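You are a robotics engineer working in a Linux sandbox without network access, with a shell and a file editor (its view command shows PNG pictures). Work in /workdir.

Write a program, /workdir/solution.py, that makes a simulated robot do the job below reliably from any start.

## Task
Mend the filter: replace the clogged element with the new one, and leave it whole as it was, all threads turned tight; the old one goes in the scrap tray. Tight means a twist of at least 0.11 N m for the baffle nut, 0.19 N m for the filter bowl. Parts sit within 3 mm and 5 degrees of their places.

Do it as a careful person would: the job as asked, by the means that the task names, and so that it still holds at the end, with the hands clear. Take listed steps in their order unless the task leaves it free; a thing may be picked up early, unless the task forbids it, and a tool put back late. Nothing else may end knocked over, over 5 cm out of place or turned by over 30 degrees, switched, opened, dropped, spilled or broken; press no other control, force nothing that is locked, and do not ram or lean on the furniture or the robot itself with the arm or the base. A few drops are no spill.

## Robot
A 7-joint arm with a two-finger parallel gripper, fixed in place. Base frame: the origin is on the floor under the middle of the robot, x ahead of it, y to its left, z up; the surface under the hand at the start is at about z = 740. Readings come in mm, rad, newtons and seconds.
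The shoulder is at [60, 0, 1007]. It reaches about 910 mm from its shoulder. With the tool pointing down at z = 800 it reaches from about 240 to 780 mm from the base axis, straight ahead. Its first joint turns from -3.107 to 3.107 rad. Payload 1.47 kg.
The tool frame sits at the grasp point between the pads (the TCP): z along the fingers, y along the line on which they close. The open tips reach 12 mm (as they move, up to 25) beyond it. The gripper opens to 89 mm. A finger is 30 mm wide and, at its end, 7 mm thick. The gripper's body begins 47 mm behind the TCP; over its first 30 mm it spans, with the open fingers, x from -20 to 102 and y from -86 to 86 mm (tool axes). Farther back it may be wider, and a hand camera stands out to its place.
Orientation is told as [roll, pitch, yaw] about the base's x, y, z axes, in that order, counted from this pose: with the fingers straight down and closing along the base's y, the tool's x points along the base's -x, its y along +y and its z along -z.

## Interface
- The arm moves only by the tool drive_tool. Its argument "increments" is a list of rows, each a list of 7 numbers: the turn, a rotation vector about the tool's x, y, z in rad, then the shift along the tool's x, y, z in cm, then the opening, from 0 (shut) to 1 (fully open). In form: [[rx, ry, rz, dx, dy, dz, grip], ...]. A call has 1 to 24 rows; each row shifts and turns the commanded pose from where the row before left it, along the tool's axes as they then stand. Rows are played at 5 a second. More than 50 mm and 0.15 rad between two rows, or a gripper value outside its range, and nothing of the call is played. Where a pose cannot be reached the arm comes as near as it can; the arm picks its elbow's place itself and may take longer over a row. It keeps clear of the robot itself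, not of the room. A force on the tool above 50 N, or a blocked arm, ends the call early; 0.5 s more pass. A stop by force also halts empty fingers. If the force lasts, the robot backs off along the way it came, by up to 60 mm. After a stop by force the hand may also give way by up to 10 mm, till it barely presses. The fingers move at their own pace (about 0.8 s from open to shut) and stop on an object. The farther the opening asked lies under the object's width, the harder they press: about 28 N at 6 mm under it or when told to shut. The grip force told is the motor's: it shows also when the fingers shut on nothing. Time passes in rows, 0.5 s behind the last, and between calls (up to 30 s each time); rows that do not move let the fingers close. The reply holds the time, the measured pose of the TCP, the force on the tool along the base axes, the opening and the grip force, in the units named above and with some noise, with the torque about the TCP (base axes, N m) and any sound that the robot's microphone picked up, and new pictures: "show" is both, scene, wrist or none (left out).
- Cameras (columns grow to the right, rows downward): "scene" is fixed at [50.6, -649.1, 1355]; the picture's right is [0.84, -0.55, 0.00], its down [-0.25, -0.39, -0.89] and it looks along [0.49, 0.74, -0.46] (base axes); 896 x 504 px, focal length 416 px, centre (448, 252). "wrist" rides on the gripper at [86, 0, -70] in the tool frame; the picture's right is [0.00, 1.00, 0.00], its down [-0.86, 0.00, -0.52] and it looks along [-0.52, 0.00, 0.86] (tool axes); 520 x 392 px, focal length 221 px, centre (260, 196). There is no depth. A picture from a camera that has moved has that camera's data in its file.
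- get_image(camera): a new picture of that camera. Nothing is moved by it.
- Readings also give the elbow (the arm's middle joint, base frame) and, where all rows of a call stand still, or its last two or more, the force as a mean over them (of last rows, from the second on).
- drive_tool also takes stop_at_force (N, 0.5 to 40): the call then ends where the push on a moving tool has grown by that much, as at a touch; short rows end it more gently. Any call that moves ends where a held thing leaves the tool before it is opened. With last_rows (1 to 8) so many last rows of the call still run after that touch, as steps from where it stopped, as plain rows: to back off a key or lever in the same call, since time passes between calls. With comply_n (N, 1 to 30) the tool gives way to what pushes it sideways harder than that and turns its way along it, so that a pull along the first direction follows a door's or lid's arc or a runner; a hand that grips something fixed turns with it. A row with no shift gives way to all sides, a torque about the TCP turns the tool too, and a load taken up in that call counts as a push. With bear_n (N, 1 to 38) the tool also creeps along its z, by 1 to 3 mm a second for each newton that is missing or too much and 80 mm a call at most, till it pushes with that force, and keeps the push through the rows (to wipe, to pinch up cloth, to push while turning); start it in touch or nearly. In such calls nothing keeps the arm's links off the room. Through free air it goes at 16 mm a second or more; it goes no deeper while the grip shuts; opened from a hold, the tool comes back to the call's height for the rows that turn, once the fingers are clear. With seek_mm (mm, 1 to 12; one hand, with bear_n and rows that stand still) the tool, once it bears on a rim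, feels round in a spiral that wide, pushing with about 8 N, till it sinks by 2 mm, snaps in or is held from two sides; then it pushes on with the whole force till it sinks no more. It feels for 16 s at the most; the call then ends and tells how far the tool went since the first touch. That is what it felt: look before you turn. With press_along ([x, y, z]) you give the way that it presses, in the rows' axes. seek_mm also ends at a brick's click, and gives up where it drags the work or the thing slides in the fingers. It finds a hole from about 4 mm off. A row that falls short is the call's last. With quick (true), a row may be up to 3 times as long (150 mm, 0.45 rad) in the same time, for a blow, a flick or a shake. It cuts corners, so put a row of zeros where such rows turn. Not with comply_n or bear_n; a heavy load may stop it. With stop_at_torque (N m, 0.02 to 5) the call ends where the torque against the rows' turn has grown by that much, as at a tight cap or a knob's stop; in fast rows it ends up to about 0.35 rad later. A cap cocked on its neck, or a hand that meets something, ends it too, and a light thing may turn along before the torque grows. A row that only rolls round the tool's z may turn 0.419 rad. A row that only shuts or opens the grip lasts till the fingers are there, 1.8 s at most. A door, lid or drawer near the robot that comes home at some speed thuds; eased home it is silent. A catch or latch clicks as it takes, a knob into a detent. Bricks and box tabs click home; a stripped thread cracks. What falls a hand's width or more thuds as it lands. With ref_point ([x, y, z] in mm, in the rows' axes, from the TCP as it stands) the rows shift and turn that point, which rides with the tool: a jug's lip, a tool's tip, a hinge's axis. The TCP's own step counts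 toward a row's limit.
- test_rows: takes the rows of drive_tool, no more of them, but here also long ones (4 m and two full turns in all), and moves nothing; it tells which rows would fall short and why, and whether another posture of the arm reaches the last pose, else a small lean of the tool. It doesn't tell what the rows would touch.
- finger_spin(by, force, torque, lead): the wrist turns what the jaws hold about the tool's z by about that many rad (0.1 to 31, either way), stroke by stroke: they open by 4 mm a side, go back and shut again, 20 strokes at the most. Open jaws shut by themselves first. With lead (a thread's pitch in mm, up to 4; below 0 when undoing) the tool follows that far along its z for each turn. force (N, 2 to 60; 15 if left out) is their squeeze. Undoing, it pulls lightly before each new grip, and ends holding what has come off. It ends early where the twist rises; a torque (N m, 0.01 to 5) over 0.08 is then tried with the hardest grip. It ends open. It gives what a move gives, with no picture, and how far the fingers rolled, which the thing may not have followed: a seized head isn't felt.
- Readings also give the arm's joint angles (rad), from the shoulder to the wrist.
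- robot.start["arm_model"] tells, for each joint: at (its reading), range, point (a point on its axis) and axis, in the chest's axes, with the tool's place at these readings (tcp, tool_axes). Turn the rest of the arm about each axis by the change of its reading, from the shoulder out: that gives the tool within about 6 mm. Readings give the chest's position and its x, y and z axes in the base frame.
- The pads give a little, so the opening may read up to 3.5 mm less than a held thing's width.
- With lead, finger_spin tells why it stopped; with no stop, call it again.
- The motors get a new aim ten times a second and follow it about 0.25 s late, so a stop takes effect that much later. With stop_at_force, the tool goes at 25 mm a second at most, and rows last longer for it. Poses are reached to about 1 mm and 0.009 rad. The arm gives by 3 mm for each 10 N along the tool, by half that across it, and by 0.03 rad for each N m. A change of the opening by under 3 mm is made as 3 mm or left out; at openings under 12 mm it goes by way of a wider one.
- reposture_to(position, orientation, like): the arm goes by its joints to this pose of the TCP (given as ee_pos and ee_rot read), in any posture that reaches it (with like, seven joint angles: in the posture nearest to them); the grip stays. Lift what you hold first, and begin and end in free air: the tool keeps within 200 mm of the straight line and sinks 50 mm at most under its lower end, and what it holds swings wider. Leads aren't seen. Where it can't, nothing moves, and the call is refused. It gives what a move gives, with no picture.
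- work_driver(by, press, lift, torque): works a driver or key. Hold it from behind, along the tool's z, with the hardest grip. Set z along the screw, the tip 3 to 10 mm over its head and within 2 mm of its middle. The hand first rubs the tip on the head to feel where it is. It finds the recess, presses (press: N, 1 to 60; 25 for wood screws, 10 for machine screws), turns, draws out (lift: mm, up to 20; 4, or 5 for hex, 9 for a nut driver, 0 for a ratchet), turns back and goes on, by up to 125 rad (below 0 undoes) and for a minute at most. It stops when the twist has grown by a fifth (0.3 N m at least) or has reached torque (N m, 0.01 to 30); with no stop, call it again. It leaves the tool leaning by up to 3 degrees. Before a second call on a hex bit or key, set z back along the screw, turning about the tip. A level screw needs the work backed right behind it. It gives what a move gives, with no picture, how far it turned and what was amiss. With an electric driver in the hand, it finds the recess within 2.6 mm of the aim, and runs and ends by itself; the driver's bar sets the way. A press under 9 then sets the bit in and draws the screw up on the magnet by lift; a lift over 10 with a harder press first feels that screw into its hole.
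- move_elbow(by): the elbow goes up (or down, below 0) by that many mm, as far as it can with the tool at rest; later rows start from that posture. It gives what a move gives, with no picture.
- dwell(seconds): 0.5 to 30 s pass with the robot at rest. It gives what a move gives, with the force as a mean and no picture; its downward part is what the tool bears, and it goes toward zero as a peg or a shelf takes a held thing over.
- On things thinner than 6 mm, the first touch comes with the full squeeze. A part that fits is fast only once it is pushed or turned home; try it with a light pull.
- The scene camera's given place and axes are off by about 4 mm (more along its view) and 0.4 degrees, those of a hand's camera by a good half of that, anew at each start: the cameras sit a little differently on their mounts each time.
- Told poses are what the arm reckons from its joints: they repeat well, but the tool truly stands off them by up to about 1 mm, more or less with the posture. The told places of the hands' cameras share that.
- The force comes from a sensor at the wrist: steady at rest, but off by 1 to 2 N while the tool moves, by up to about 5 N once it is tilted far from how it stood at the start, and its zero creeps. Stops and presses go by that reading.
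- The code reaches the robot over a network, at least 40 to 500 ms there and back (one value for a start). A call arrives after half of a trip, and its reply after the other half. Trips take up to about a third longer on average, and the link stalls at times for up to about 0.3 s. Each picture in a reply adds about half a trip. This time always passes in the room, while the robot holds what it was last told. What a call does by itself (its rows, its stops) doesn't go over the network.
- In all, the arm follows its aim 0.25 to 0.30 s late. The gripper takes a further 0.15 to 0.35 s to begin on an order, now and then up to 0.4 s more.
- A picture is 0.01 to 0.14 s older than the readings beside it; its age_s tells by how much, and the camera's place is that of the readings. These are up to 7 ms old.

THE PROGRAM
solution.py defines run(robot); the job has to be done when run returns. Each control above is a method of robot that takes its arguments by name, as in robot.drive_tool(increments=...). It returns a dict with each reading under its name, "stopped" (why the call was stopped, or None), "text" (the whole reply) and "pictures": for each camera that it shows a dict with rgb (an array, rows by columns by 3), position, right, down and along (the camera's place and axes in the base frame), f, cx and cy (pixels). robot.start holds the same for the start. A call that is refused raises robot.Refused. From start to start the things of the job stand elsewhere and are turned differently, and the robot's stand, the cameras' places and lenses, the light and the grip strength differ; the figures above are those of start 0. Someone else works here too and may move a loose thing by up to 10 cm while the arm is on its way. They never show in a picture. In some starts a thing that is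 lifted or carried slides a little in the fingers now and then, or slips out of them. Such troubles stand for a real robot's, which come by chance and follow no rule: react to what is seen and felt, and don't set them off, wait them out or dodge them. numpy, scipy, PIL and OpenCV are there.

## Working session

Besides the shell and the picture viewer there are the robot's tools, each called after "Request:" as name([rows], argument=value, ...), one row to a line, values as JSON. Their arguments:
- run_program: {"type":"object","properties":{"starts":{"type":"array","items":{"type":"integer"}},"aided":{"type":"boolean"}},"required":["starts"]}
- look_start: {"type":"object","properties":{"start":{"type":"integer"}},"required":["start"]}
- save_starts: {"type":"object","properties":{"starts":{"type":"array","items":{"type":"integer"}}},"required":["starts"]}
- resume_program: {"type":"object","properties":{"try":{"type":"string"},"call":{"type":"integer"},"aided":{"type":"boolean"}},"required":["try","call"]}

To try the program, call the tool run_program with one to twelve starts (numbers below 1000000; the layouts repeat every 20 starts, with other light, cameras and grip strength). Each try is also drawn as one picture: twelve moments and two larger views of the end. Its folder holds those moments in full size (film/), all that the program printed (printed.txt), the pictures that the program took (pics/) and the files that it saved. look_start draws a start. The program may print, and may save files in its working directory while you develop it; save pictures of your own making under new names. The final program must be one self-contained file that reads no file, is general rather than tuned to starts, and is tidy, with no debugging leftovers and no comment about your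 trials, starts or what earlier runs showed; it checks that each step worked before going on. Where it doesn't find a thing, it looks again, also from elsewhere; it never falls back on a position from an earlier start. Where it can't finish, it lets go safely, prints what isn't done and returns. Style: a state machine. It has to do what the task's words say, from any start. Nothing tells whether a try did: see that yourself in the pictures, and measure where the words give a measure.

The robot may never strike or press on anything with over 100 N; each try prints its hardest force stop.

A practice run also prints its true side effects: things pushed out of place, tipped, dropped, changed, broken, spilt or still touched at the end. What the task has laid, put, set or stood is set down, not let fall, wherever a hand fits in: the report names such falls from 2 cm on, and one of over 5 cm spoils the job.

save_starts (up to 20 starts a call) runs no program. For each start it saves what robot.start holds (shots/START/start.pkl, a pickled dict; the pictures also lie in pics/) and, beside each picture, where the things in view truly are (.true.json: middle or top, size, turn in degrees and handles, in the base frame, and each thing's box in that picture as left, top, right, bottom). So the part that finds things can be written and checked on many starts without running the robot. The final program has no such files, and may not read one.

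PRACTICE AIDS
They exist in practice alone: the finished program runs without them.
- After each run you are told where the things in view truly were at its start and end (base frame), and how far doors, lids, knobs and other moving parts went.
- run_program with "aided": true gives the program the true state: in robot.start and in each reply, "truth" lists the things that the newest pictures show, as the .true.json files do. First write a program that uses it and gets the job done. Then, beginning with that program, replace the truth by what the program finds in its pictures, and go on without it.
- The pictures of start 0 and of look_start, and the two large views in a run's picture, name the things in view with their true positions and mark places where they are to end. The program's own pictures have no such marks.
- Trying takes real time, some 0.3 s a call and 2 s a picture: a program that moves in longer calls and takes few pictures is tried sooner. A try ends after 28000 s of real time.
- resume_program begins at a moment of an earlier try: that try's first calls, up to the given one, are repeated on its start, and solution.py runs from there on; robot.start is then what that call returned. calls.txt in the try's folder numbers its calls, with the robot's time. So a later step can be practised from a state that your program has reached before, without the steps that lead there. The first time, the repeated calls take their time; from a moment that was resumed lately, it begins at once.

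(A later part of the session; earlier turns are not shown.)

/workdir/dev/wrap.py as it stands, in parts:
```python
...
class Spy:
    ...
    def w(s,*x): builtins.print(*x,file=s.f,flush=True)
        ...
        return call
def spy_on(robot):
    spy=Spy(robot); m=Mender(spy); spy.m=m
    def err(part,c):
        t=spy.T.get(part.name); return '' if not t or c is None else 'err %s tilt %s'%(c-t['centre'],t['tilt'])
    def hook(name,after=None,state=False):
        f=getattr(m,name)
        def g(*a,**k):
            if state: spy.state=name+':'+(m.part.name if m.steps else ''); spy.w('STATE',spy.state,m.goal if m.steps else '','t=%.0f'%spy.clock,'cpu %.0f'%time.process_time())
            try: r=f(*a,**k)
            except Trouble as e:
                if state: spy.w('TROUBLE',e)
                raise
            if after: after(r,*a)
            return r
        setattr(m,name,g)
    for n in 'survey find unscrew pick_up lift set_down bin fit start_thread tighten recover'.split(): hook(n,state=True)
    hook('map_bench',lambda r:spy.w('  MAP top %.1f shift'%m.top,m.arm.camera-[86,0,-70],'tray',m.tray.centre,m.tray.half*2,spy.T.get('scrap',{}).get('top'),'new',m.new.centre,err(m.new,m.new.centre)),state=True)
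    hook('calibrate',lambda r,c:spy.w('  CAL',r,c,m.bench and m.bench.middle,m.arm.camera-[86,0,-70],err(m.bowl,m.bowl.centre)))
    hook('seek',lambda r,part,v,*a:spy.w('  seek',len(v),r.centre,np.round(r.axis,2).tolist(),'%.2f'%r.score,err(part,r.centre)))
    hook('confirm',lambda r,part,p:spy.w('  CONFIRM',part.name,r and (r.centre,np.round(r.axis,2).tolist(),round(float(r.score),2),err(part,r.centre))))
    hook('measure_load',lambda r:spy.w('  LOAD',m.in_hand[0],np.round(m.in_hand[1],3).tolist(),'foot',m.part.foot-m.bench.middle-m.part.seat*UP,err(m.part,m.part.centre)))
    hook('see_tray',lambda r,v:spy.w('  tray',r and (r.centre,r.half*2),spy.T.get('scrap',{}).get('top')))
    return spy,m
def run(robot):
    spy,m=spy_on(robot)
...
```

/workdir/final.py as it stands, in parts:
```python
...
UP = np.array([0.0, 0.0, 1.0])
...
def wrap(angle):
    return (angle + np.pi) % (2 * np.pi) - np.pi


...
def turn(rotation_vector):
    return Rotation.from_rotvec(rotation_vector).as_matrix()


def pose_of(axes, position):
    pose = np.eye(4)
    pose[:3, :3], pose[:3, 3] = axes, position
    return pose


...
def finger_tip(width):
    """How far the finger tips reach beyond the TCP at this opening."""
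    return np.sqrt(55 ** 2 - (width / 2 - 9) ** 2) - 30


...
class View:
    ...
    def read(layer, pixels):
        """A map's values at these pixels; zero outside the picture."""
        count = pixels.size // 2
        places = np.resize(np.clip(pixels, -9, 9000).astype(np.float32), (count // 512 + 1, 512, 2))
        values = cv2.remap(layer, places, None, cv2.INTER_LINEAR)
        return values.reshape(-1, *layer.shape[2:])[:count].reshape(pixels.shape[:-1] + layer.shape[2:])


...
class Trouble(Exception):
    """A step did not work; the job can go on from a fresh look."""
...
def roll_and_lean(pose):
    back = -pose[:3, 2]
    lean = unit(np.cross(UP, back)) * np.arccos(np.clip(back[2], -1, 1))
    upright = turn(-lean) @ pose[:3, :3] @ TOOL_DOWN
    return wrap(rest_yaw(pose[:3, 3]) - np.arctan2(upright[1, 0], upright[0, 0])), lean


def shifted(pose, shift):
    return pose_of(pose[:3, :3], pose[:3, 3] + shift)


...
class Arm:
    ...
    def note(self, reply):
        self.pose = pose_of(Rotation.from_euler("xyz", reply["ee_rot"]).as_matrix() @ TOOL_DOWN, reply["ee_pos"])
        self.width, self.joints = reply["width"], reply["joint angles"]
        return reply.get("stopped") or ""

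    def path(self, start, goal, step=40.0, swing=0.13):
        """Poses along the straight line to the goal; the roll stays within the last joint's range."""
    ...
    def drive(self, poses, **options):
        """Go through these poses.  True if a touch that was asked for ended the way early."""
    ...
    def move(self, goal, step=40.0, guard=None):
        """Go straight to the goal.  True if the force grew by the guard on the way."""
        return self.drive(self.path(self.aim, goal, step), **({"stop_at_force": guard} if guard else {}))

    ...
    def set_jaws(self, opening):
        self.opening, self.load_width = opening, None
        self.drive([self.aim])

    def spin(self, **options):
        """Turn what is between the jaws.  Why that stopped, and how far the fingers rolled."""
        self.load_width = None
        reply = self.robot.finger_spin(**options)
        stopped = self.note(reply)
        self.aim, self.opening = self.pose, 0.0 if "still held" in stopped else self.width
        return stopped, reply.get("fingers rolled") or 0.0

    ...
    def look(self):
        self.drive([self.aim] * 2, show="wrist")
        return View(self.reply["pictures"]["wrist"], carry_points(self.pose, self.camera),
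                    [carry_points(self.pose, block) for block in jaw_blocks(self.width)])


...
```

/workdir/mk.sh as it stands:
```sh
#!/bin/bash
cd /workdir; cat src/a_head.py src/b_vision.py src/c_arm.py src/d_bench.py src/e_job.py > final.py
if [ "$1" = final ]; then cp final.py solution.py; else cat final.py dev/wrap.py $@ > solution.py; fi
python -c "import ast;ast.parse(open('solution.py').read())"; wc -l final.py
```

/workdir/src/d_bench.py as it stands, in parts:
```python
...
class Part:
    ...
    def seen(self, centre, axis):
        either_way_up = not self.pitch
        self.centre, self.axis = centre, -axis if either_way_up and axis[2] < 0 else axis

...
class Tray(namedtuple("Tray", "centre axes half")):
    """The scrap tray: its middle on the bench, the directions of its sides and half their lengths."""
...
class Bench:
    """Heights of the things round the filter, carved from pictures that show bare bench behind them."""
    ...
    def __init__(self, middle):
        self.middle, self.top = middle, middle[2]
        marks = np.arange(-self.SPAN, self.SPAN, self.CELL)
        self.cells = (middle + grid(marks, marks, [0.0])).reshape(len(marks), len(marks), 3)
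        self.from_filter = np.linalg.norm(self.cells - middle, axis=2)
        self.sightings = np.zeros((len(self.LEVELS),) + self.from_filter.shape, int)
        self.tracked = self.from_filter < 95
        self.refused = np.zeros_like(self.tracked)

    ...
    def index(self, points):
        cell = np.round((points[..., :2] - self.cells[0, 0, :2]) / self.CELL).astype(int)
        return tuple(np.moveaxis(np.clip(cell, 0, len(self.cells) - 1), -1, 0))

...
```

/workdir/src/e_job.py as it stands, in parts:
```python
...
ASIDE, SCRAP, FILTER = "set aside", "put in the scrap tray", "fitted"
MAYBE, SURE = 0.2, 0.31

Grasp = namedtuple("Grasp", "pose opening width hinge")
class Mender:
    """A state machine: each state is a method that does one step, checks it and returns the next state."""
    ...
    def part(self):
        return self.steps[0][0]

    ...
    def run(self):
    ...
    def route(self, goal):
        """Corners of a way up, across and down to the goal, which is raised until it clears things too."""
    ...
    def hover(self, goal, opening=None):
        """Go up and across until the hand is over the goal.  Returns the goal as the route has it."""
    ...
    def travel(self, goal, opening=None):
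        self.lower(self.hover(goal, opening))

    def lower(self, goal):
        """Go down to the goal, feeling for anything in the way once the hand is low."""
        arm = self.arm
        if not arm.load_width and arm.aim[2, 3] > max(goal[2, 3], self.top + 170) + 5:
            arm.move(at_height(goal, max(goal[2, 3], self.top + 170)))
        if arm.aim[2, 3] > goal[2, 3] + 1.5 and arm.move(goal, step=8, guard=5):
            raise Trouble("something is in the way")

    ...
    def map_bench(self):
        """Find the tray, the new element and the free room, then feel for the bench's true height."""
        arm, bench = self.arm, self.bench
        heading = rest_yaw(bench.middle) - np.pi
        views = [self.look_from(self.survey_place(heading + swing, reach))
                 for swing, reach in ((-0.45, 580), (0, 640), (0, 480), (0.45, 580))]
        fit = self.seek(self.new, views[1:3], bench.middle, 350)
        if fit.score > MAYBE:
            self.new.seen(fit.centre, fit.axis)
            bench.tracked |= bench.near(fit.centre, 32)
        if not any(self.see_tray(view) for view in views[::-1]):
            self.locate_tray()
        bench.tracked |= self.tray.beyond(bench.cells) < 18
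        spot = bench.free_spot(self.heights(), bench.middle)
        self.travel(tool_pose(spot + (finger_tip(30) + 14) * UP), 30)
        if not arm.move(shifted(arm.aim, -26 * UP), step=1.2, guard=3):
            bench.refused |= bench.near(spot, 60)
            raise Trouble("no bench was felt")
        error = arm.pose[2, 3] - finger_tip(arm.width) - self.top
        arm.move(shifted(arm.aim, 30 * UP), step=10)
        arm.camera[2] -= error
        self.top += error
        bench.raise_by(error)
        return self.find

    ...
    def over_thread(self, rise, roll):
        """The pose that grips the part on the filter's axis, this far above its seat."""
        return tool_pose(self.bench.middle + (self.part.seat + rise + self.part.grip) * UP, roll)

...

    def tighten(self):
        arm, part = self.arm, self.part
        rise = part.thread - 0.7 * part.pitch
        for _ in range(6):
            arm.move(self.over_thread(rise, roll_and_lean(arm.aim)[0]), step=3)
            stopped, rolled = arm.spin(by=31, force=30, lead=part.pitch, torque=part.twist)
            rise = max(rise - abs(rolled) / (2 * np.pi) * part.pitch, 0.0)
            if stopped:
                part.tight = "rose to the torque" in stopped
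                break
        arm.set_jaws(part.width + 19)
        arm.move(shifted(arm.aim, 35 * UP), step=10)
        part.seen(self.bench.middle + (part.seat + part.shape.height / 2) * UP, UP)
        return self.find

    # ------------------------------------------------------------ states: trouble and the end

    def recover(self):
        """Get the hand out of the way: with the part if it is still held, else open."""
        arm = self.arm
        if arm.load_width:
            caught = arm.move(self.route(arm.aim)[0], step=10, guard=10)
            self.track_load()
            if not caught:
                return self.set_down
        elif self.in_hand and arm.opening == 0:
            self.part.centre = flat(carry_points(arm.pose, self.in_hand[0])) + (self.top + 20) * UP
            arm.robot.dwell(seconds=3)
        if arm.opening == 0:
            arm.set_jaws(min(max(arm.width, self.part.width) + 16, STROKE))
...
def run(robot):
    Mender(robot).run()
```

```bash
cd /workdir && grep -h -B3 "  MAP" runs/02[03]*/trace.txt | grep "stop_at_force': 3" | sed 's/.* p\[/[/; s/ r\[.*stopped in row/ row/' | cut -c1-50
python - <<'E'
s=open('dev/wrap.py').read()
s=s.replace('''            if state: spy.state=name''','''            if name in('find','tighten') and not getattr(spy,'nosave',0): save(spy,m,name)
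            if state: spy.state=name''')
s=s.replace('''def spy_on(robot):
    spy=Spy(robot); m=Mender(spy); spy.m=m
''','''import zlib
def save(spy,m,name):
    plain=lambda o:{k:v for k,v in o.__dict__.items() if not callable(v) and k not in('robot','reply','arm','bench','steps','tray','shape') and not isinstance(v,Part)}
    d=dict(state=name,m=plain(m),arm=plain(m.arm),bench=plain(m.bench),tray=tuple(m.tray),steps=len(m.steps),parts={k:plain(v) for k,v in m.__dict__.items() if isinstance(v,Part)},T=spy.T,n=spy.n)
    open('state_%d.z'%spy.n,'wb').write(zlib.compress(pickle.dumps(d),1)); spy.w('  saved',spy.n)
def restore(spy,path):
    d=pickle.loads(zlib.decompress(open(path,'rb').read()))
    spy.start=dict(spy.start); spy.start['pictures']={'wrist':{'position':[0,0,0]}}
    m=Mender(spy); m.__dict__.update(d['m']); m.arm.__dict__.update(d['arm']); m.bench=Bench(d['bench']['middle']); m.bench.__dict__.update(d['bench']); m.tray=Tray(*d['tray'])
    m.steps=m.steps[len(m.steps)-d['steps']:]
    for k,v in d['parts'].items(): getattr(m,k).__dict__.update(v)
    spy.T=d['T']; spy.n=d['n']; spy.first=d['state']
    return m
def spy_on(robot):
    spy=Spy(robot); m=restore(spy,RESUME) if 'RESUME' in globals() else Mender(spy); spy.m=m
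''')
s=s.replace('''    return spy,m
''','''    if 'RESUME' in globals(): m.survey=getattr(m,spy.first)
    return spy,m
''')
open('dev/wrap.py','w').write(s)
s=open('src/d_bench.py').read()
s=s.replace("self.from_filter.shape, int)","self.from_filter.shape, np.int16)")
open('src/d_bench.py','w').write(s)
s=open('src/e_job.py').read()
s=s.replace("MAYBE, SURE = 0.2, 0.31\n","MAYBE, SURE = 0.2, 0.31                       # match scores\nTOUCH = 5.0                                   # the force that counts as a touch\n")
s=s.replace("guard=3","guard=TOUCH").replace("guard=5","guard=TOUCH").replace("1.5, 3)","1.5, TOUCH)")
s=s.replace('''        error = arm.pose[2, 3] - finger_tip(arm.width) - self.top
''','''        arm.drive([arm.aim] * 8, bear_n=3)
        error = arm.pose[2, 3] - finger_tip(arm.width) - self.top
''')
open('src/e_job.py','w').write(s)
E
cat > dev/inj_twist.py <<'E'
def inject(spy,m):
    t=m.tighten
    def tighten():
        t(); save(spy,m,'find'); return None
    m.tighten=tighten
    m.run()
E
./mk.sh dev/inj_twist.py
```

```text
[587.9, 49.1, 764.9] row 9=the force on the tool c
[576.6, 44.3, 765.2] row 13=the force on the tool 
[449.0, 216.5, 764.9] row 14=the force on the tool
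[501.6, -82.1, 764.7] row 15=the force on the tool
[275.1, 454.6, 764.8] row 18=the force on the tool
[500.8, 216.9, 764.6] row 16=the force on the tool
[569.2, 40.8, 764.7] row 14=the force on the tool 
[635.1, 100.4, 768.5] row 12=the force on the tool
[551.7, 94.5, 765.2] row 13=the force on the tool 
[584.8, -0.8, 765.1] row 14=the force on the tool 
1172 final.py
```

Request:
run_program(starts=[8,6], aided=true)

```text
start 8: the program ran to its end; ended at 822 s after 163 calls; force stops 0; side effects: none; picture: runs/024_start8/film.png
truly, at the start (base frame, mm): new element middle [630.0, 166.0, 759.0], turned -177.0 degrees; baffle nut middle [550.0, 150.0, 846.0], turned -90.0 degrees; filter bowl middle [550.0, 150.0, 838.0], turned -90.0 degrees; clogged element middle [550.0, 150.0, 819.0], turned -90.0 degrees; scrap top [545.0, 350.0, 744.0], turned -90.0 degrees; scrap tray middle [545.0, 350.0, 755.0], turned -90.0 degrees
truly, at the end (base frame, mm): new element middle [550.0, 150.0, 819.0], turned -28.0 degrees; baffle nut middle [550.0, 150.0, 846.0], turned 10.0 degrees; filter bowl middle [570.0, 0.0, 790.0], turned -107.0 degrees; clogged element middle [545.0, 351.0, 763.0], turned -106.0 degrees; scrap top [545.0, 350.0, 744.0], turned -90.0 degrees; scrap tray middle [545.0, 350.0, 755.0], turned -90.0 degrees; leaflet middle [803.0, 257.0, 873.0], turned -84.0 degrees; gripper finger middle [550.0, -198.0, 770.0], turned -90.0 degrees; knurled nut middle [625.0, -195.0, 755.0], turned -90.0 degrees

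start 6: the program ran to its end; ended at 764 s after 159 calls; force stops 0; side effects: none; picture: runs/024_start6/film.png
truly, at the start (base frame, mm): new element middle [450.0, 220.0, 759.0], turned -110.0 degrees; baffle nut middle [550.0, 250.0, 846.0], turned -90.0 degrees; filter bowl middle [550.0, 250.0, 838.0], turned -90.0 degrees; clogged element middle [550.0, 250.0, 819.0], turned -90.0 degrees; scrap top [545.0, 450.0, 744.0], turned -90.0 degrees
truly, at the end (base frame, mm): new element middle [550.0, 250.0, 819.0], turned -128.0 degrees; baffle nut middle [550.0, 250.0, 846.0], turned -156.0 degrees; filter bowl middle [550.0, 95.0, 790.0], turned -109.0 degrees; clogged element middle [546.0, 451.0, 763.0], turned -117.0 degrees; scrap top [545.0, 450.0, 744.0], turned -90.0 degrees; scrap tray middle [545.0, 450.0, 755.0], turned -90.0 degrees; leaflet middle [822.0, 128.0, 873.0], turned -111.0 degrees; gripper finger middle [550.0, -98.0, 770.0], turned -90.0 degrees
```

```bash
cd /workdir && ls runs/024_*; grep -B4 "  MAP" runs/024_*/trace.txt | cut -c1-150; tail -n 12 runs/024_start8/trace.txt | cut -c1-220
```

```text
runs/024_start6:
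calls.txt
film
film.png
log.pkl
map.npz
pics
printed.txt
solution.py
state_159.z
trace.txt

runs/024_start8:
calls.txt
film
film.png
log.pkl
map.npz
pics
printed.txt
solution.py
state_163.z
trace.txt
runs/024_start6/trace.txt-   #34 drive15{'stop_at_force': 5.0} t=78 p[550.7, 95.1, 778.3] r[-0.01, -0.0, -2.95] F[0.3, -0.1, -0.4] w29.9 j[0.4, 0.4, -
runs/024_start6/trace.txt-   #35 drive22{'stop_at_force': 5.0} t=82 p[550.9, 96.0, 765.2] r[-0.0, -0.0, -2.95] F[-0.4, 0.0, 0.7] w29.9 j[0.4, 0.4, -0.
runs/024_start6/trace.txt-   #36 drive8{'bear_n': 3} t=84 p[551.0, 96.1, 765.1] r[-0.0, -0.0, -2.95] F[-1.2, -0.2, 2.7] w29.9 j[0.4, 0.4, -0.2, 2.1, 0
runs/024_start6/trace.txt-   #37 drive4 t=86 p[550.8, 95.6, 793.6] r[-0.01, -0.0, -2.95] F[-0.3, -0.2, -0.1] w29.9 j[0.4, 0.4, -0.2, 2.1, 0.2, 0.7, -0
runs/024_start6/trace.txt:  MAP top 740.4 shift [-1.3 -2.  -0.8] tray [545.5 450.6 739.9] [101.3 121.6] [545.0, 450.0, 744.0] new [449.8 220.3 758.9] 
--
runs/024_start8/trace.txt-   #33 drive17{'stop_at_force': 5.0} t=86 p[585.3, 0.1, 776.6] r[-0.0, 0.0, 3.14] F[0.4, -0.4, 0.0] w30.4 j[0.3, 0.5, -0.3, 
runs/024_start8/trace.txt-   #34 drive22{'stop_at_force': 5.0} t=89 p[585.2, 0.4, 764.9] r[-0.0, 0.0, 3.14] F[-0.3, 0.0, 0.7] w30.4 j[0.3, 0.5, -0.3, 
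runs/024_start8/trace.txt-   #35 drive8{'bear_n': 3} t=92 p[585.4, 0.4, 764.9] r[-0.0, 0.0, 3.14] F[-0.9, -0.2, 2.8] w30.4 j[0.3, 0.5, -0.3, 2.0, 0.2,
runs/024_start8/trace.txt-   #36 drive4 t=94 p[585.3, 0.2, 793.0] r[-0.0, 0.0, 3.14] F[0.0, -0.3, 0.3] w30.4 j[0.3, 0.4, -0.3, 2.0, 0.2, 0.7, -0.1]
runs/024_start8/trace.txt:  MAP top 740.3 shift [-0.7  0.3 -0.6] tray [545.3 349.7 740.1] [ 98.9 121.8] [545.0, 350.0, 744.0] new [629.6 165.8 759.1] 
   #155 drive1 t=663 p[548.9, 150.1, 874.4] r[-0.01, -0.0, 1.24] F[0.0, -0.7, -0.9] w40.4 j[0.4, 0.2, -0.1, 2.0, 0.0, 0.9, 2.2]
STATE tighten:baffle nut fitted t=663 cpu 35
   #156 drive1 t=664 p[548.9, 150.3, 874.4] r[0.0, 0.0, 1.24] F[-0.3, -0.5, -0.9] w40.4 j[0.4, 0.2, -0.1, 2.0, 0.0, 0.9, 2.2]
   #157 finge{'by': 31, 'force': 30, 'lead': 1.0, 'torque': 0.2} t=726 p[549.8, 149.6, 872.5] r[-0.01, -0.01, 0.71] F[0.0, -0.9, -0.8] w38.4 j[0.4, 0.2, -0.2, 2.0, 0.0, 0.9, 2.7] fingers rolled=16.232 strokes=6
   #158 drive1 t=728 p[550.2, 149.7, 871.7] r[0.0, 0.0, 0.71] F[-0.1, -0.5, -0.6] w38.4 j[0.4, 0.3, -0.1, 2.0, 0.1, 0.9, 2.7]
   #159 finge{'by': 31, 'force': 30, 'lead': 1.0, 'torque': 0.2} t=792 p[550.2, 149.6, 869.5] r[0.01, 0.0, 0.7] F[0.1, -0.3, -0.6] w38.4 j[0.5, 0.3, -0.2, 2.0, 0.1, 0.9, 2.7] fingers rolled=15.708 strokes=6
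   #160 drive1 t=793 p[550.0, 149.7, 869.4] r[-0.0, -0.0, 0.7] F[0.0, -0.6, -0.7] w38.4 j[0.5, 0.3, -0.2, 2.0, 0.1, 0.9, 2.7]
   #161 finge{'by': 31, 'force': 30, 'lead': 1.0, 'torque': 0.2} t=818 p[549.1, 149.8, 869.6] r[-0.0, -0.0, 3.06] F[-0.1, -0.4, -0.8] w38.4 j[0.2, 0.3, 0.1, 2.0, -0.0, 0.9, 0.4] stopped=the twist at the wrist rose to the
   #162 drive1 t=820 p[549.1, 149.8, 869.6] r[-0.0, -0.0, 3.06] F[0.0, -0.6, -0.8] w45.6 j[0.2, 0.3, 0.1, 2.0, -0.0, 0.9, 0.4]
   #163 drive4 t=822 p[549.4, 149.7, 904.7] r[-0.0, 0.0, 3.06] F[-0.2, -0.8, -0.7] w45.2 j[0.2, 0.2, 0.1, 2.0, -0.0, 1.0, 0.4]
  saved 163
END t=822 cpu 35
```

```bash
cd /workdir && sed -i "s/ and not getattr(spy,'nosave',0): save/: save/" dev/wrap.py && cat > dev/inj_twist2.py <<'E'
RESUME='/workdir/runs/024_start8/state_163.z'
def inject(spy,m):
    arm=m.arm; part=m.part
    def step(a,n):
        c=[]
        for k in range(n):
            arm.drive([pose_of(turn(-a*UP)@arm.aim[:3,:3],arm.aim[:3,3])]+[],show='wrist'); q=arm.reply['ft_torque'][2]-z0
            c.append('%.1f:%s:%.2f'%(np.degrees(roll_and_lean(arm.pose)[0]-y0),spy.T['baffle nut'].get('yaw'),q))
        spy.w('TWIST',*c)
    m.travel(m.over_thread(30,0),part.width+19); m.lower(m.over_thread(0,0)); arm.look(); z0=arm.reply['ft_torque'][2]; spy.w('TWIST',spy.T['baffle nut'],z0)
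    arm.set_jaws(0); y0=roll_and_lean(arm.pose)[0]; step(0,1)
    step(0.02,10); step(-0.04,22); step(0.03,28)
E
./mk.sh dev/inj_twist2.py
```

```text
1172 final.py
```

Request:
resume_program(try="024_start8", call=163, aided=true)

```text
start 8: the program ran to its end; ended at 917 s after 65 calls; force stops 0; side effects: af baffle is still touched; picture: runs/025_start8/film.png
truly, at the start (base frame, mm): new element middle [630.0, 166.0, 759.0], turned -177.0 degrees; baffle nut middle [550.0, 150.0, 846.0], turned -90.0 degrees; filter bowl middle [550.0, 150.0, 838.0], turned -90.0 degrees; clogged element middle [550.0, 150.0, 819.0], turned -90.0 degrees; scrap top [545.0, 350.0, 744.0], turned -90.0 degrees; scrap tray middle [545.0, 350.0, 755.0], turned -90.0 degrees
truly, at the end (base frame, mm): new element middle [550.0, 150.0, 819.0], turned -28.0 degrees; baffle nut middle [550.0, 150.0, 846.0], turned 2.0 degrees; filter bowl middle [570.0, 0.0, 790.0], turned -107.0 degrees; clogged element middle [545.0, 351.0, 763.0], turned -106.0 degrees; scrap top [545.0, 350.0, 744.0], turned -90.0 degrees; scrap tray middle [545.0, 350.0, 755.0], turned -90.0 degrees; leaflet middle [803.0, 257.0, 873.0], turned -84.0 degrees; gripper finger middle [550.0, -198.0, 770.0], turned -90.0 degrees; knurled nut middle [625.0, -195.0, 755.0], turned -90.0 degrees
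```

```bash
cd /workdir && ls runs | tail -2; grep TWIST runs/025*/trace.txt
```

```text
024_start8
025_start8
TWIST {'name': 'baffle nut', 'centre': [550.0, 150.0, 846.0], 'size': [36.0, 36.0, 17.0], 'yaw': 10.0, 'tilt': 0, 'foot_top_z': [838.0, 855.0]} 0.0
TWIST 0.0:10.0:0.04
TWIST 0.6:9.0:0.25 1.9:8.0:0.17 2.8:7.0:0.28 4.1:6.0:0.31 5.3:6.0:0.24 6.3:6.0:0.28 7.7:6.0:0.25 8.7:6.0:0.27 9.9:6.0:0.24 10.9:5.0:0.23
TWIST 9.5:5.0:-0.20 7.2:6.0:-0.19 4.7:6.0:-0.13 2.5:6.0:-0.12 0.2:6.0:-0.05 -2.1:6.0:-0.17 -4.2:6.0:-0.22 -6.3:7.0:-0.21 -8.7:10.0:-0.21 -11.2:12.0:-0.20 -13.4:14.0:-0.15 -15.7:17.0:-0.13 -18.0:19.0:-0.13 -20.4:21.0:-0.11 -22.7:24.0:-0.07 -25.1:26.0:-0.06 -27.5:28.0:-0.05 -29.5:30.0:-0.01 -32.0:33.0:-0.02 -34.3:35.0:-0.02 -36.3:37.0:-0.03 -38.9:40.0:-0.01
TWIST -37.4:38.0:0.02 -35.5:36.0:0.03 -33.9:35.0:0.03 -32.0:33.0:0.03 -30.4:31.0:0.02 -28.7:30.0:0.03 -27.0:28.0:0.05 -25.4:26.0:0.07 -23.7:25.0:0.08 -22.1:23.0:0.03 -20.0:21.0:0.11 -18.5:20.0:0.09 -17.0:18.0:0.15 -15.1:16.0:0.16 -13.5:15.0:0.18 -11.9:13.0:0.19 -10.1:12.0:0.22 -8.5:11.0:0.20 -6.7:9.0:0.26 -4.9:8.0:0.22 -3.2:7.0:0.27 -1.5:6.0:0.32 0.1:5.0:0.24 1.7:4.0:0.28 3.3:3.0:0.28 5.0:2.0:0.36 7.0:2.0:0.28 8.5:2.0:0.28
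```

```bash
cd /workdir && python - <<'E'
s=open('src/e_job.py').read()
a=s.index("    def tighten(self):"); b=s.index("    # ------------------------------------------------------------ states: trouble")
s=s[:a]+'''    def tighten(self):
        arm, part = self.arm, self.part
        rise = part.thread - 0.7 * part.pitch
        for _ in range(6):
            arm.move(self.over_thread(rise, roll_and_lean(arm.aim)[0]), step=3)
            stopped, rolled = arm.spin(by=31, force=30, lead=part.pitch, torque=part.twist)
            rise = max(rise - abs(rolled) / (2 * np.pi) * part.pitch, 0.0)
            if "nothing" in stopped:
                break
            part.tight = bool(stopped) and self.holds_twist(rise)
            if part.tight:
                break
        arm.set_jaws(part.width + 19)
        arm.move(shifted(arm.aim, 35 * UP), step=10)
        part.seen(self.bench.middle + (part.seat + part.shape.height / 2) * UP, UP)
        return self.find

    def holds_twist(self, rise):
        """Grip the part afresh and turn it on slowly; true if it resists with well over the twist required."""
        arm, part = self.arm, self.part
        arm.set_jaws(part.width + 14)
        arm.move(self.over_thread(rise, 0.0), step=3)
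        arm.set_jaws(0.0)
        holds = arm.drive([self.over_thread(rise, roll) for roll in np.arange(1, 15) * 0.03],
                          stop_at_torque=0.8 * part.twist)
        arm.set_jaws(part.width + 14)
        return holds

'''+s[b:]
open('src/e_job.py','w').write(s)
E
cat > dev/inj_drop.py <<'E'
DROPS=globals().get('DROPS',2); SEED=globals().get('SEED',0)
def inject(spy,m):
    arm=m.arm; rng=np.random.default_rng(int(abs(sum(spy.start['ee_pos']))*10)+SEED); done={}; hover=m.hover
    def h(goal,opening=None):
        key=(m.part.name,m.goal)
        if arm.load_width and m.hinge is None and done.get(key,0)<(DROPS if m.goal==FILTER else 1):
            done[key]=done.get(key,0)+1; m.rounds=0
            up,over,_=m.route(goal); arm.move(up,step=20); P=arm.path(arm.aim,over,step=20)
            k=int(rng.uniform(0.15,0.9)*len(P)); w=arm.load_width; arm.load_width=None
            rows=arm.rows(P[:k+3]) if k+3<=24 else None
            if rows is None: arm.drive(P[:k-10]); P=P[k-10:]; k=10; rows=arm.rows(P[:k+3])
            for r in rows[max(k-2,0):]: r[6]=(w+12)/89
            arm.note(spy.drive_tool(increments=rows)); arm.aim=arm.pose; spy.dwell(seconds=1); arm.opening=0; spy.w('TROUBLE DROP at',arm.pose[:3,3])
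            raise Trouble('injected')
        return hover(goal,opening)
    m.hover=h
    pr=builtins.print
    globals()['print']=lambda *a:None if 'injected' in a[0] else pr(*a)
    m.run()
E
./mk.sh dev/inj_drop.py
```

```text
1185 final.py
```

Request:
run_program(starts=[9,11,12,14], aided=true)

```text
start 9: the program ran to its end; ended at 1376 s after 433 calls; force stops 0; side effects: none; picture: runs/026_start9/film.png
truly, at the start (base frame, mm): new element middle [401.0, 299.0, 759.0], turned 43.0 degrees; baffle nut middle [550.0, 350.0, 846.0], turned -90.0 degrees; filter bowl middle [550.0, 350.0, 838.0], turned -90.0 degrees; clogged element middle [550.0, 350.0, 819.0], turned -90.0 degrees; scrap top [545.0, 550.0, 744.0], turned -90.0 degrees; gripper finger middle [550.0, 2.0, 770.0], turned -90.0 degrees; knurled nut middle [625.0, 5.0, 755.0], turned -90.0 degrees; arm plate middle [530.0, -120.0, 780.0], turned -87.0 degrees
truly, at the end (base frame, mm): new element middle [550.0, 350.0, 819.0], turned 56.0 degrees; baffle nut middle [550.0, 350.0, 846.0], turned 168.0 degrees; filter bowl middle [550.0, 350.0, 838.0], turned -57.0 degrees; clogged element middle [546.0, 553.0, 763.0], turned -160.0 degrees; scrap top [545.0, 550.0, 744.0], turned -90.0 degrees; scrap tray middle [545.0, 550.0, 755.0], turned -90.0 degrees
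clogged element: it is no longer where it was
The filter is mended and tight, and the clogged element is in the scrap tray.

start 11: the program ran to its end; ended at 279 s after 83 calls; force stops 0; side effects: none; picture: runs/026_start11/film.png
truly, at the start (base frame, mm): new element middle [584.0, 129.0, 759.0], turned 125.0 degrees; baffle nut middle [550.0, 300.0, 846.0], turned -90.0 degrees; filter bowl middle [550.0, 300.0, 838.0], turned -90.0 degrees; clogged element middle [550.0, 300.0, 819.0], turned -90.0 degrees; scrap top [545.0, 500.0, 744.0], turned -90.0 degrees
truly, at the end (base frame, mm): new element middle [584.0, 129.0, 759.0], turned 125.0 degrees; baffle nut middle [550.0, 300.0, 846.0], turned -90.0 degrees; filter bowl middle [538.0, 275.0, 871.0], turned 83.0 degrees; clogged element middle [550.0, 300.0, 819.0], turned -90.0 degrees; scrap top [545.0, 500.0, 744.0], turned -90.0 degrees; leaflet middle [746.0, 240.0, 873.0], turned -94.0 degrees; knurled nut middle [625.0, -45.0, 755.0], turned -90.0 degrees; gripper finger middle [550.0, -48.0, 770.0], turned -90.0 degrees
Stopped, as the filter bowl was not found. Not done: filter bowl set aside; baffle nut set aside; clogged element put in the scrap tray; new element fitted; baffle nut fitted; filter bowl fitted.

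start 12: the program ran to its end; ended at 721 s after 173 calls; force stops 0; side effects: af baffle on the floor; picture: runs/026_start12/film.png
truly, at the start (base frame, mm): new element middle [626.0, 86.0, 759.0], turned 58.0 degrees; baffle nut middle [550.0, 150.0, 846.0], turned -90.0 degrees; filter bowl middle [550.0, 150.0, 838.0], turned -90.0 degrees; clogged element middle [550.0, 150.0, 819.0], turned -90.0 degrees; scrap top [545.0, 350.0, 744.0], turned -90.0 degrees; gripper finger middle [550.0, -198.0, 770.0], turned -90.0 degrees; knurled nut middle [625.0, -195.0, 755.0], turned -90.0 degrees
truly, at the end (base frame, mm): new element middle [626.0, 86.0, 759.0], turned 58.0 degrees; filter bowl middle [593.0, -49.0, 790.0], turned -136.0 degrees; clogged element middle [550.0, 150.0, 819.0], turned -90.0 degrees; scrap top [545.0, 350.0, 744.0], turned -90.0 degrees; leaflet middle [796.0, 286.0, 873.0], turned -90.0 degrees; knurled nut middle [625.0, -195.0, 755.0], turned -90.0 degrees; gripper finger middle [550.0, -198.0, 770.0], turned -90.0 degrees
baffle nut: row 1 steps farther than a row can; nothing moved
Stopped, as the baffle nut was not found. Not done: baffle nut set aside; clogged element put in the scrap tray; new element fitted; baffle nut fitted; filter bowl fitted.

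start 14: the program ran to its end; ended at 1693 s after 578 calls; force stops 0; side effects: none; picture: runs/026_start14/film.png
truly, at the start (base frame, mm): new element middle [475.0, 364.0, 759.0], turned 11.0 degrees; baffle nut middle [550.0, 300.0, 846.0], turned -90.0 degrees; filter bowl middle [550.0, 300.0, 838.0], turned -90.0 degrees; clogged element middle [550.0, 300.0, 819.0], turned -90.0 degrees; scrap top [545.0, 500.0, 744.0], turned -90.0 degrees; scrap tray middle [545.0, 500.0, 755.0], turned -90.0 degrees
truly, at the end (base frame, mm): new element middle [550.0, 300.0, 819.0], turned -72.0 degrees; baffle nut middle [550.0, 300.0, 846.0], turned -14.0 degrees; filter bowl middle [550.0, 300.0, 838.0], turned 29.0 degrees; clogged element middle [546.0, 501.0, 758.0], turned -90.0 degrees; scrap top [545.0, 500.0, 744.0], turned -90.0 degrees; scrap tray middle [545.0, 500.0, 755.0], turned -90.0 degrees; leaflet middle [881.0, 400.0, 873.0], turned -79.0 degrees
filter bowl: it slipped out of the fingers
filter bowl: it met something on the way down
filter bowl: it slipped out of the fingers
The filter is mended and tight, and the clogged element is in the scrap tray.
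```

```bash
cd /workdir; python dev/sm.py 026_start9 026_start11 026_start12 026_start14 | cut -c1-330 | sed 's/"it has come off its thread and is still "/off/; s/"the twist at the wrist rose to the torqu"/tight/; s/ !!injected | recover//'
```

```text
===== 026_start9
 | survey CAL True [550.5 351.8 838. ] [549.7 350.6 737.9] [-2.3 -0. -0.3] err [-0.3 0.6 -2.1] tilt 0 | map_bench .53 MAP top 740.4 shift [-2.3 -0.  -2.8] tray [543.1
find:filter@70 .41 .37 .38 C(550,351,839) err [0.3 0.6 1.4] | unscrew S-12.584 S-6.213off | lift | set_down !!DROP at [549.1 196.5 951.8]
find:filter@234 .11 .07 CNone .52 .38 .35 .36 C(370,385,766)[0.75, -0.67, -0.01] err [-0.1 0.6 0.4] tilt 91 | pick_up | lift | set_down
find:filter@293 .42 .44 .45 C(375,401,790) err [0.4 0.7 0.4]
find:baffle@304 .67 .84 .71 C(550,350,847) err [-0.5 0.4 0.8] | unscrew S-15.708 S-15.708 S-9.425off | lift | set_down !!DROP at [549.3 304.6 891.4]
find:baffle@528 .80 .90 .85 C(577,212,749) err [-0.1 0.6 0.9]
find:clogged@540 .38 .45 .41 C(550,350,820) err [-0.3 0.5 0.7] | pick_up | lift | bin !!DROP at [543.4 526.3 903. ]
find:clogged@576 .58 .60 .58 C(556,475,759) err [-1.1 0.7 0.4] | pick_up !!it is no longer where it was | recover
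find:clogged@594 .71 .67 .67 C(486,458,759) err [-0.8 0.8 0.4] | pick_up | lift | bin
find:clogged@626 .58 .65 .39 C(546,554,764) err [-0.4 0.5 1.3]
find:new@638 .65 .67 .65 C(400,299,759) err [-0.5 0.4 0.4] | pick_up | lift | fit !!DROP at [512.6 338.  903.5]
find:new@669 .46 .44 .43 C(458,274,754)[0.33, -0.94, 0.0] err [-0.7 0.8 0.4] tilt 90 | pick_up | lift | set_down
find:new@701 .68 .68 .68 C(474,206,759) err [-0.2 0.6 0.4] | pick_up | lift | fit !!DROP at [516.7 286.4 902. ]
find:new@733 .67 .72 .69 C(484,239,759) err [0. 0.4 0.4] | pick_up | lift | fit L22.8 f60. err [0.1 0.2 0.4] L22.8 f-0.1 err [-0.1 0.9 0.3]
find:new@767 .50 .42 .48 C(550,351,819) err [-0.3 1. 0.3]
find:baffle@775 .73 .86 .79 C(577,212,749) err [-0.2 0.5 0.9] | pick_up | lift | fit !!DROP at [558.2 309.1 891.8]
find:baffle@820 .76 .88 .80 C(564,199,749) err [-0.7 1.2 0.9] | pick_up | lift | fit !!DROP at [555.  296.8 892.6]
find:baffle@857 .80 .93 .83 C(527,254,749) err [-0. 0.7 0.9] | pick_up | lift | fit L21.1 f21.9 err [-0.5 0.8 0.8] L20.6 f6.8 err [-0.2 0.3 1.7] | start_thread | tighten S16.406 S15.708 S1.1tight
find:baffle@1059 .73 .72 .65 C(550,350,847) err [-0.4 0.5 0.7]
find:filter@1068 .51 .42 .47 C(375,401,790) err [0.3 0.9 0.4] | pick_up | lift | fit !!DROP at [532.2 355.7 953.1]
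find:filter@1109 .12 .04 CNone .42 .29 .26 .27 .32 .29 .30 .31 .40 .34 C(221,447,766)[0.97, -0.26, -0.01] err [-0.8 0.8 1.4] tilt 89 | pick_up | lift | set_down
find:filter@1200 .52 .40 .46 C(293,448,790) err [-0.2 1.2 0.4] | pick_up | lift | fit !!DROP at [452.1 387.4 952.8]
find:filter@1237 .43 .44 .41 C(406,406,790) err [0.5 0.2 0.4] | pick_up | lift | fit L33.4 f82. err [-0.9 0.7 1.4] L33.9 f5.2 err [-0.6 0.6 1.6] | start_thread | tighten S7.906tight
find:filter@1346 .43 .36 .39 C(550,351,839) err [0.2 0.6 0.8]
find:clogged@1355 .58 .62 .38 C(546,554,764)[-0.01, 0.0, 1.0] err [-0.4 0.5 1.1]
END t=1376 cpu 118
===== 026_start11
 | survey CAL True [545.3 305.5 838. ] [551. 299.1 742.6] [-1.4 1.3 -0.6] err [ 1. -0.9 2.6] tilt 0 | map_bench .64 MAP top 740.7 shift [-1.4  1.3  1.3] tray [547. 
find:filter@76 .43 .43 .43 C(551,299,839) err [ 1. -0.9 0.7] | unscrew S-12.235 S-3.665off | lift | set_down !!DROP at [532.9 259.8 956.1]
find:filter@198 .12 .02 CNone .16 .17 .11 .11 .04 .17 .15 .10
END t=278 cpu 30
===== 026_start12
 | survey CAL True [547.2 152.4 838. ] [550. 150.4 737. ] [ 2.7 1.6 -0.3] err [ 0.  0.4 -3. ] tilt 0 | map_bench .65 MAP top 740.2 shift [ 2.7  1.6 -3.5] tray [545.2
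find:filter@85 .51 .47 .48 C(550,150,838) err [ 0.2 0.2 -0.3] | unscrew S-12.235 S-3.142off | lift | set_down !!DROP at [558.3  66.2 950.3]
find:filter@214 .09 .08 CNone .31 .26 .43 .33 C(594,-133,766)[0.0, 1.0, -0.01] err [-0.2 -0.1 0.2] tilt 92 | pick_up | lift | set_down
find:filter@293 .51 .61 .56 C(594,-49,790) err [0.5 0.4 0.2]
find:baffle@309 .75 .95 .77 C(550,150,846) err [-0.2 0.4 0.2] | unscrew S-15.882 S-12.566 S-9.425off | lift | set_down !!DROP at [495.6 179.1 891.1]
find:baffle@530 .11 .30 .11 .15 CNone .17 .19 .16 .16 .08 .21 .10 .09 CNone
   #139 drive_tool REFUSED row 1 steps farther than a row can; nothing moved | recover
find:baffle@616 .12 .27 .12 .16 CNone .14 .23 .04 .03 CNone .16 .15 .07 .19 .13 .16
END t=721 cpu 49
===== 026_start14
 | survey CAL True [538.8 307.4 838. ] [550. 300.2 738.3] [ 2.3 0.3 -0.7] err [ 0.  0.2 -1.7] tilt 0 | map_bench .63 MAP top 740.4 shift [ 2.3  0.3 -2.7] tray [543.2
find:filter@74 .39 .41 .39 C(550,300,838) err [-0.1 0.5 0.5] | unscrew S-12.235 S-3.665off | lift !!it slipped out of the fingers | recover
find:filter@187 .36 .34 .34 C(551,300,842)[-0.03, 0.0, 1.0] err [ 0.6 0.3 -0. ] | unscrew S-3.334off | lift | set_down !!DROP at [554.9 236.6 951.4]
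find:filter@250 .18 .15 CNone .09 .10 .39 .31 .41 .35 C(358,-88,766)[0.85, -0.53, -0.01] err [-0.3 0.5 0.4] tilt 91 | pick_up | lift | set_down L7.3 f-6.2 err [ -3.5 -12.3 15.7] !!it met something on the way down | recover | set_down L15.8 f-14.8 err [ 6.6 10.4 7.2]
find:filter@325 .46 .27 .33 C(343,-269,766)[0.66, 0.75, -0.01] err [-0.9 0.7 0.4] tilt 92 | pick_up | lift | set_down
find:filter@371 .51 .58 .52 C(350,-258,790) err [0.3 0.5 0.4]
find:baffle@385 .74 .79 .70 C(550,300,847) err [-0.2 0.2 0.7] | unscrew S-15.882 S-12.566 S-9.425off | lift | set_down !!DROP at [562.4 175.5 890.9]
find:baffle@603 .96 .93 .88 C(559,197,749) err [-0.7 0.8 0.9] | pick_up | lift | set_down
find:baffle@632 .96 .94 .89 C(565,150,749) err [-0.6 0.2 0.9]
find:clogged@641 .40 .45 .43 C(550,300,819) err [-0.2 0.5 0.2] | pick_up | lift | bin !!DROP at [544.2 460.4 902.1]
find:clogged@675 .42 .37 .35 C(571,404,754)[-0.61, -0.79, 0.0] err [-0.6 0.9 0.4] tilt 90 | pick_up | lift | bin
find:clogged@711 .44 .46 .30 C(546,501,759)[-1.0, -0.01, 0.0] err [0.1 0.4 1.4] tilt 90
find:new@724 .65 .68 .65 C(474,364,759) err [-0.6 -0. 0.4] | pick_up | lift | fit !!DROP at [535.1 313.7 902.4]
find:new@756 .12 .20 CNone .62 .67 .70 .62 C(391,498,759) err [-0.9 0.3 0.4] | pick_up | lift | fit !!DROP at [550.2 299.6 900.4]
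find:new@803 .14 .10 CNone .45 .56 .55 .52 C(390,517,754)[-0.59, 0.81, 0.0] err [-0.6 -0.1 0.4] tilt 90 | pick_up | lift | set_down
find:new@853 .69 .69 .66 C(395,516,759) err [-1.1 0.8 0.4] | pick_up | lift | fit L[-0.6  0.  24. ] f59.8 err [-0.6 0.1 0.1] L23.5 f-0.2 err [ 0.1 -0.1 0.1]
find:new@897 .62 .68 .63 C(550,301,820) err [0.4 0.6 0.5]
find:baffle@906 .97 .97 .90 C(565,150,749) err [-0.7 0.5 0.9] | pick_up | lift | fit !!DROP at [558.5 221.4 891.5]
find:baffle@940 .88 .99 .88 C(560,192,749) err [-0.5 0.7 0.9] | pick_up | lift | fit !!DROP at [556.7 231.4 891.7]
find:baffle@972 .79 .84 .75 C(558,214,749) err [-0.8 -0.1 0.9] | pick_up | lift | fit L24.5 f20.9 err [ 0.3 0.1 -0.2] L24.5 f5.8 err [ 0.3 -0.2 0.7] | start_thread | tighten S16.755 S15.359 S1.1tight
find:baffle@1182 .71 .74 .63 C(550,300,846) err [-0.1 0.2 0.5]
find:filter@1191 .51 .57 .53 C(350,-258,790) err [0.3 0.7 0.4] | pick_up | lift | fit !!DROP at [485.9 114.5 950.7]
find:filter@1234 .34 .37 .33 C(493,40,768)[0.97, -0.23, -0.03] err [-0.4 1.2 2.4] tilt 91 | pick_up | lift | set_down
find:filter@1269 .39 .42 .37 C(519,94,766)[-0.02, 1.0, -0.01] err [-0.8 0.1 0.4] tilt 92 | pick_up | lift | set_down
find:filter@1306 .33 .41 .34 C(520,95,766)[-0.28, 0.96, -0.01] err [-0.3 -0.2 0.4] tilt 92 | pick_up | lift | set_down
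find:filter@1352 .51 .51 .50 C(520,96,790) err [0.3 0. 0.4] | pick_up | lift | fit !!DROP at [550.5 300.2 954.7]
find:filter@1395 .04 .04 CNone .41 .39 .41 .35 C(494,21,766)[0.3, 0.95, -0.01] err [-0.1 0.1 0.4] tilt 91 | pick_up | lift | set_down !!it slipped out of the fingers | recover
find:filter@1461 .37 .45 .40 C(508,141,766)[-0.16, 0.99, -0.01] err [-0.7 0.4 0.4] tilt 91 | pick_up | lift | set_down
find:filter@1505 .39 .33 .32 C(513,143,768)[0.42, -0.91, -0.02] err [-0.1 0.8 2. ] tilt 91 | pick_up | lift | set_down
find:filter@1546 .49 .51 .50 C(515,139,790) err [0.2 0.4 0.4] | pick_up | lift | fit L34.9 f78. err [0.1 0.1 0.4] L34.9 f5.2 err [0.4 0.2 1.6] | start_thread | tighten S7.802tight
find:filter@1662 .44 .45 .44 C(550,300,839) err [-0.1 0.5 0.6]
find:clogged@1671 .43 .47 .29 C(546,502,759)[-1.0, 0.0, 0.0] err [-0.1 0.6 0.7] tilt 90
END t=1692 cpu 164
```

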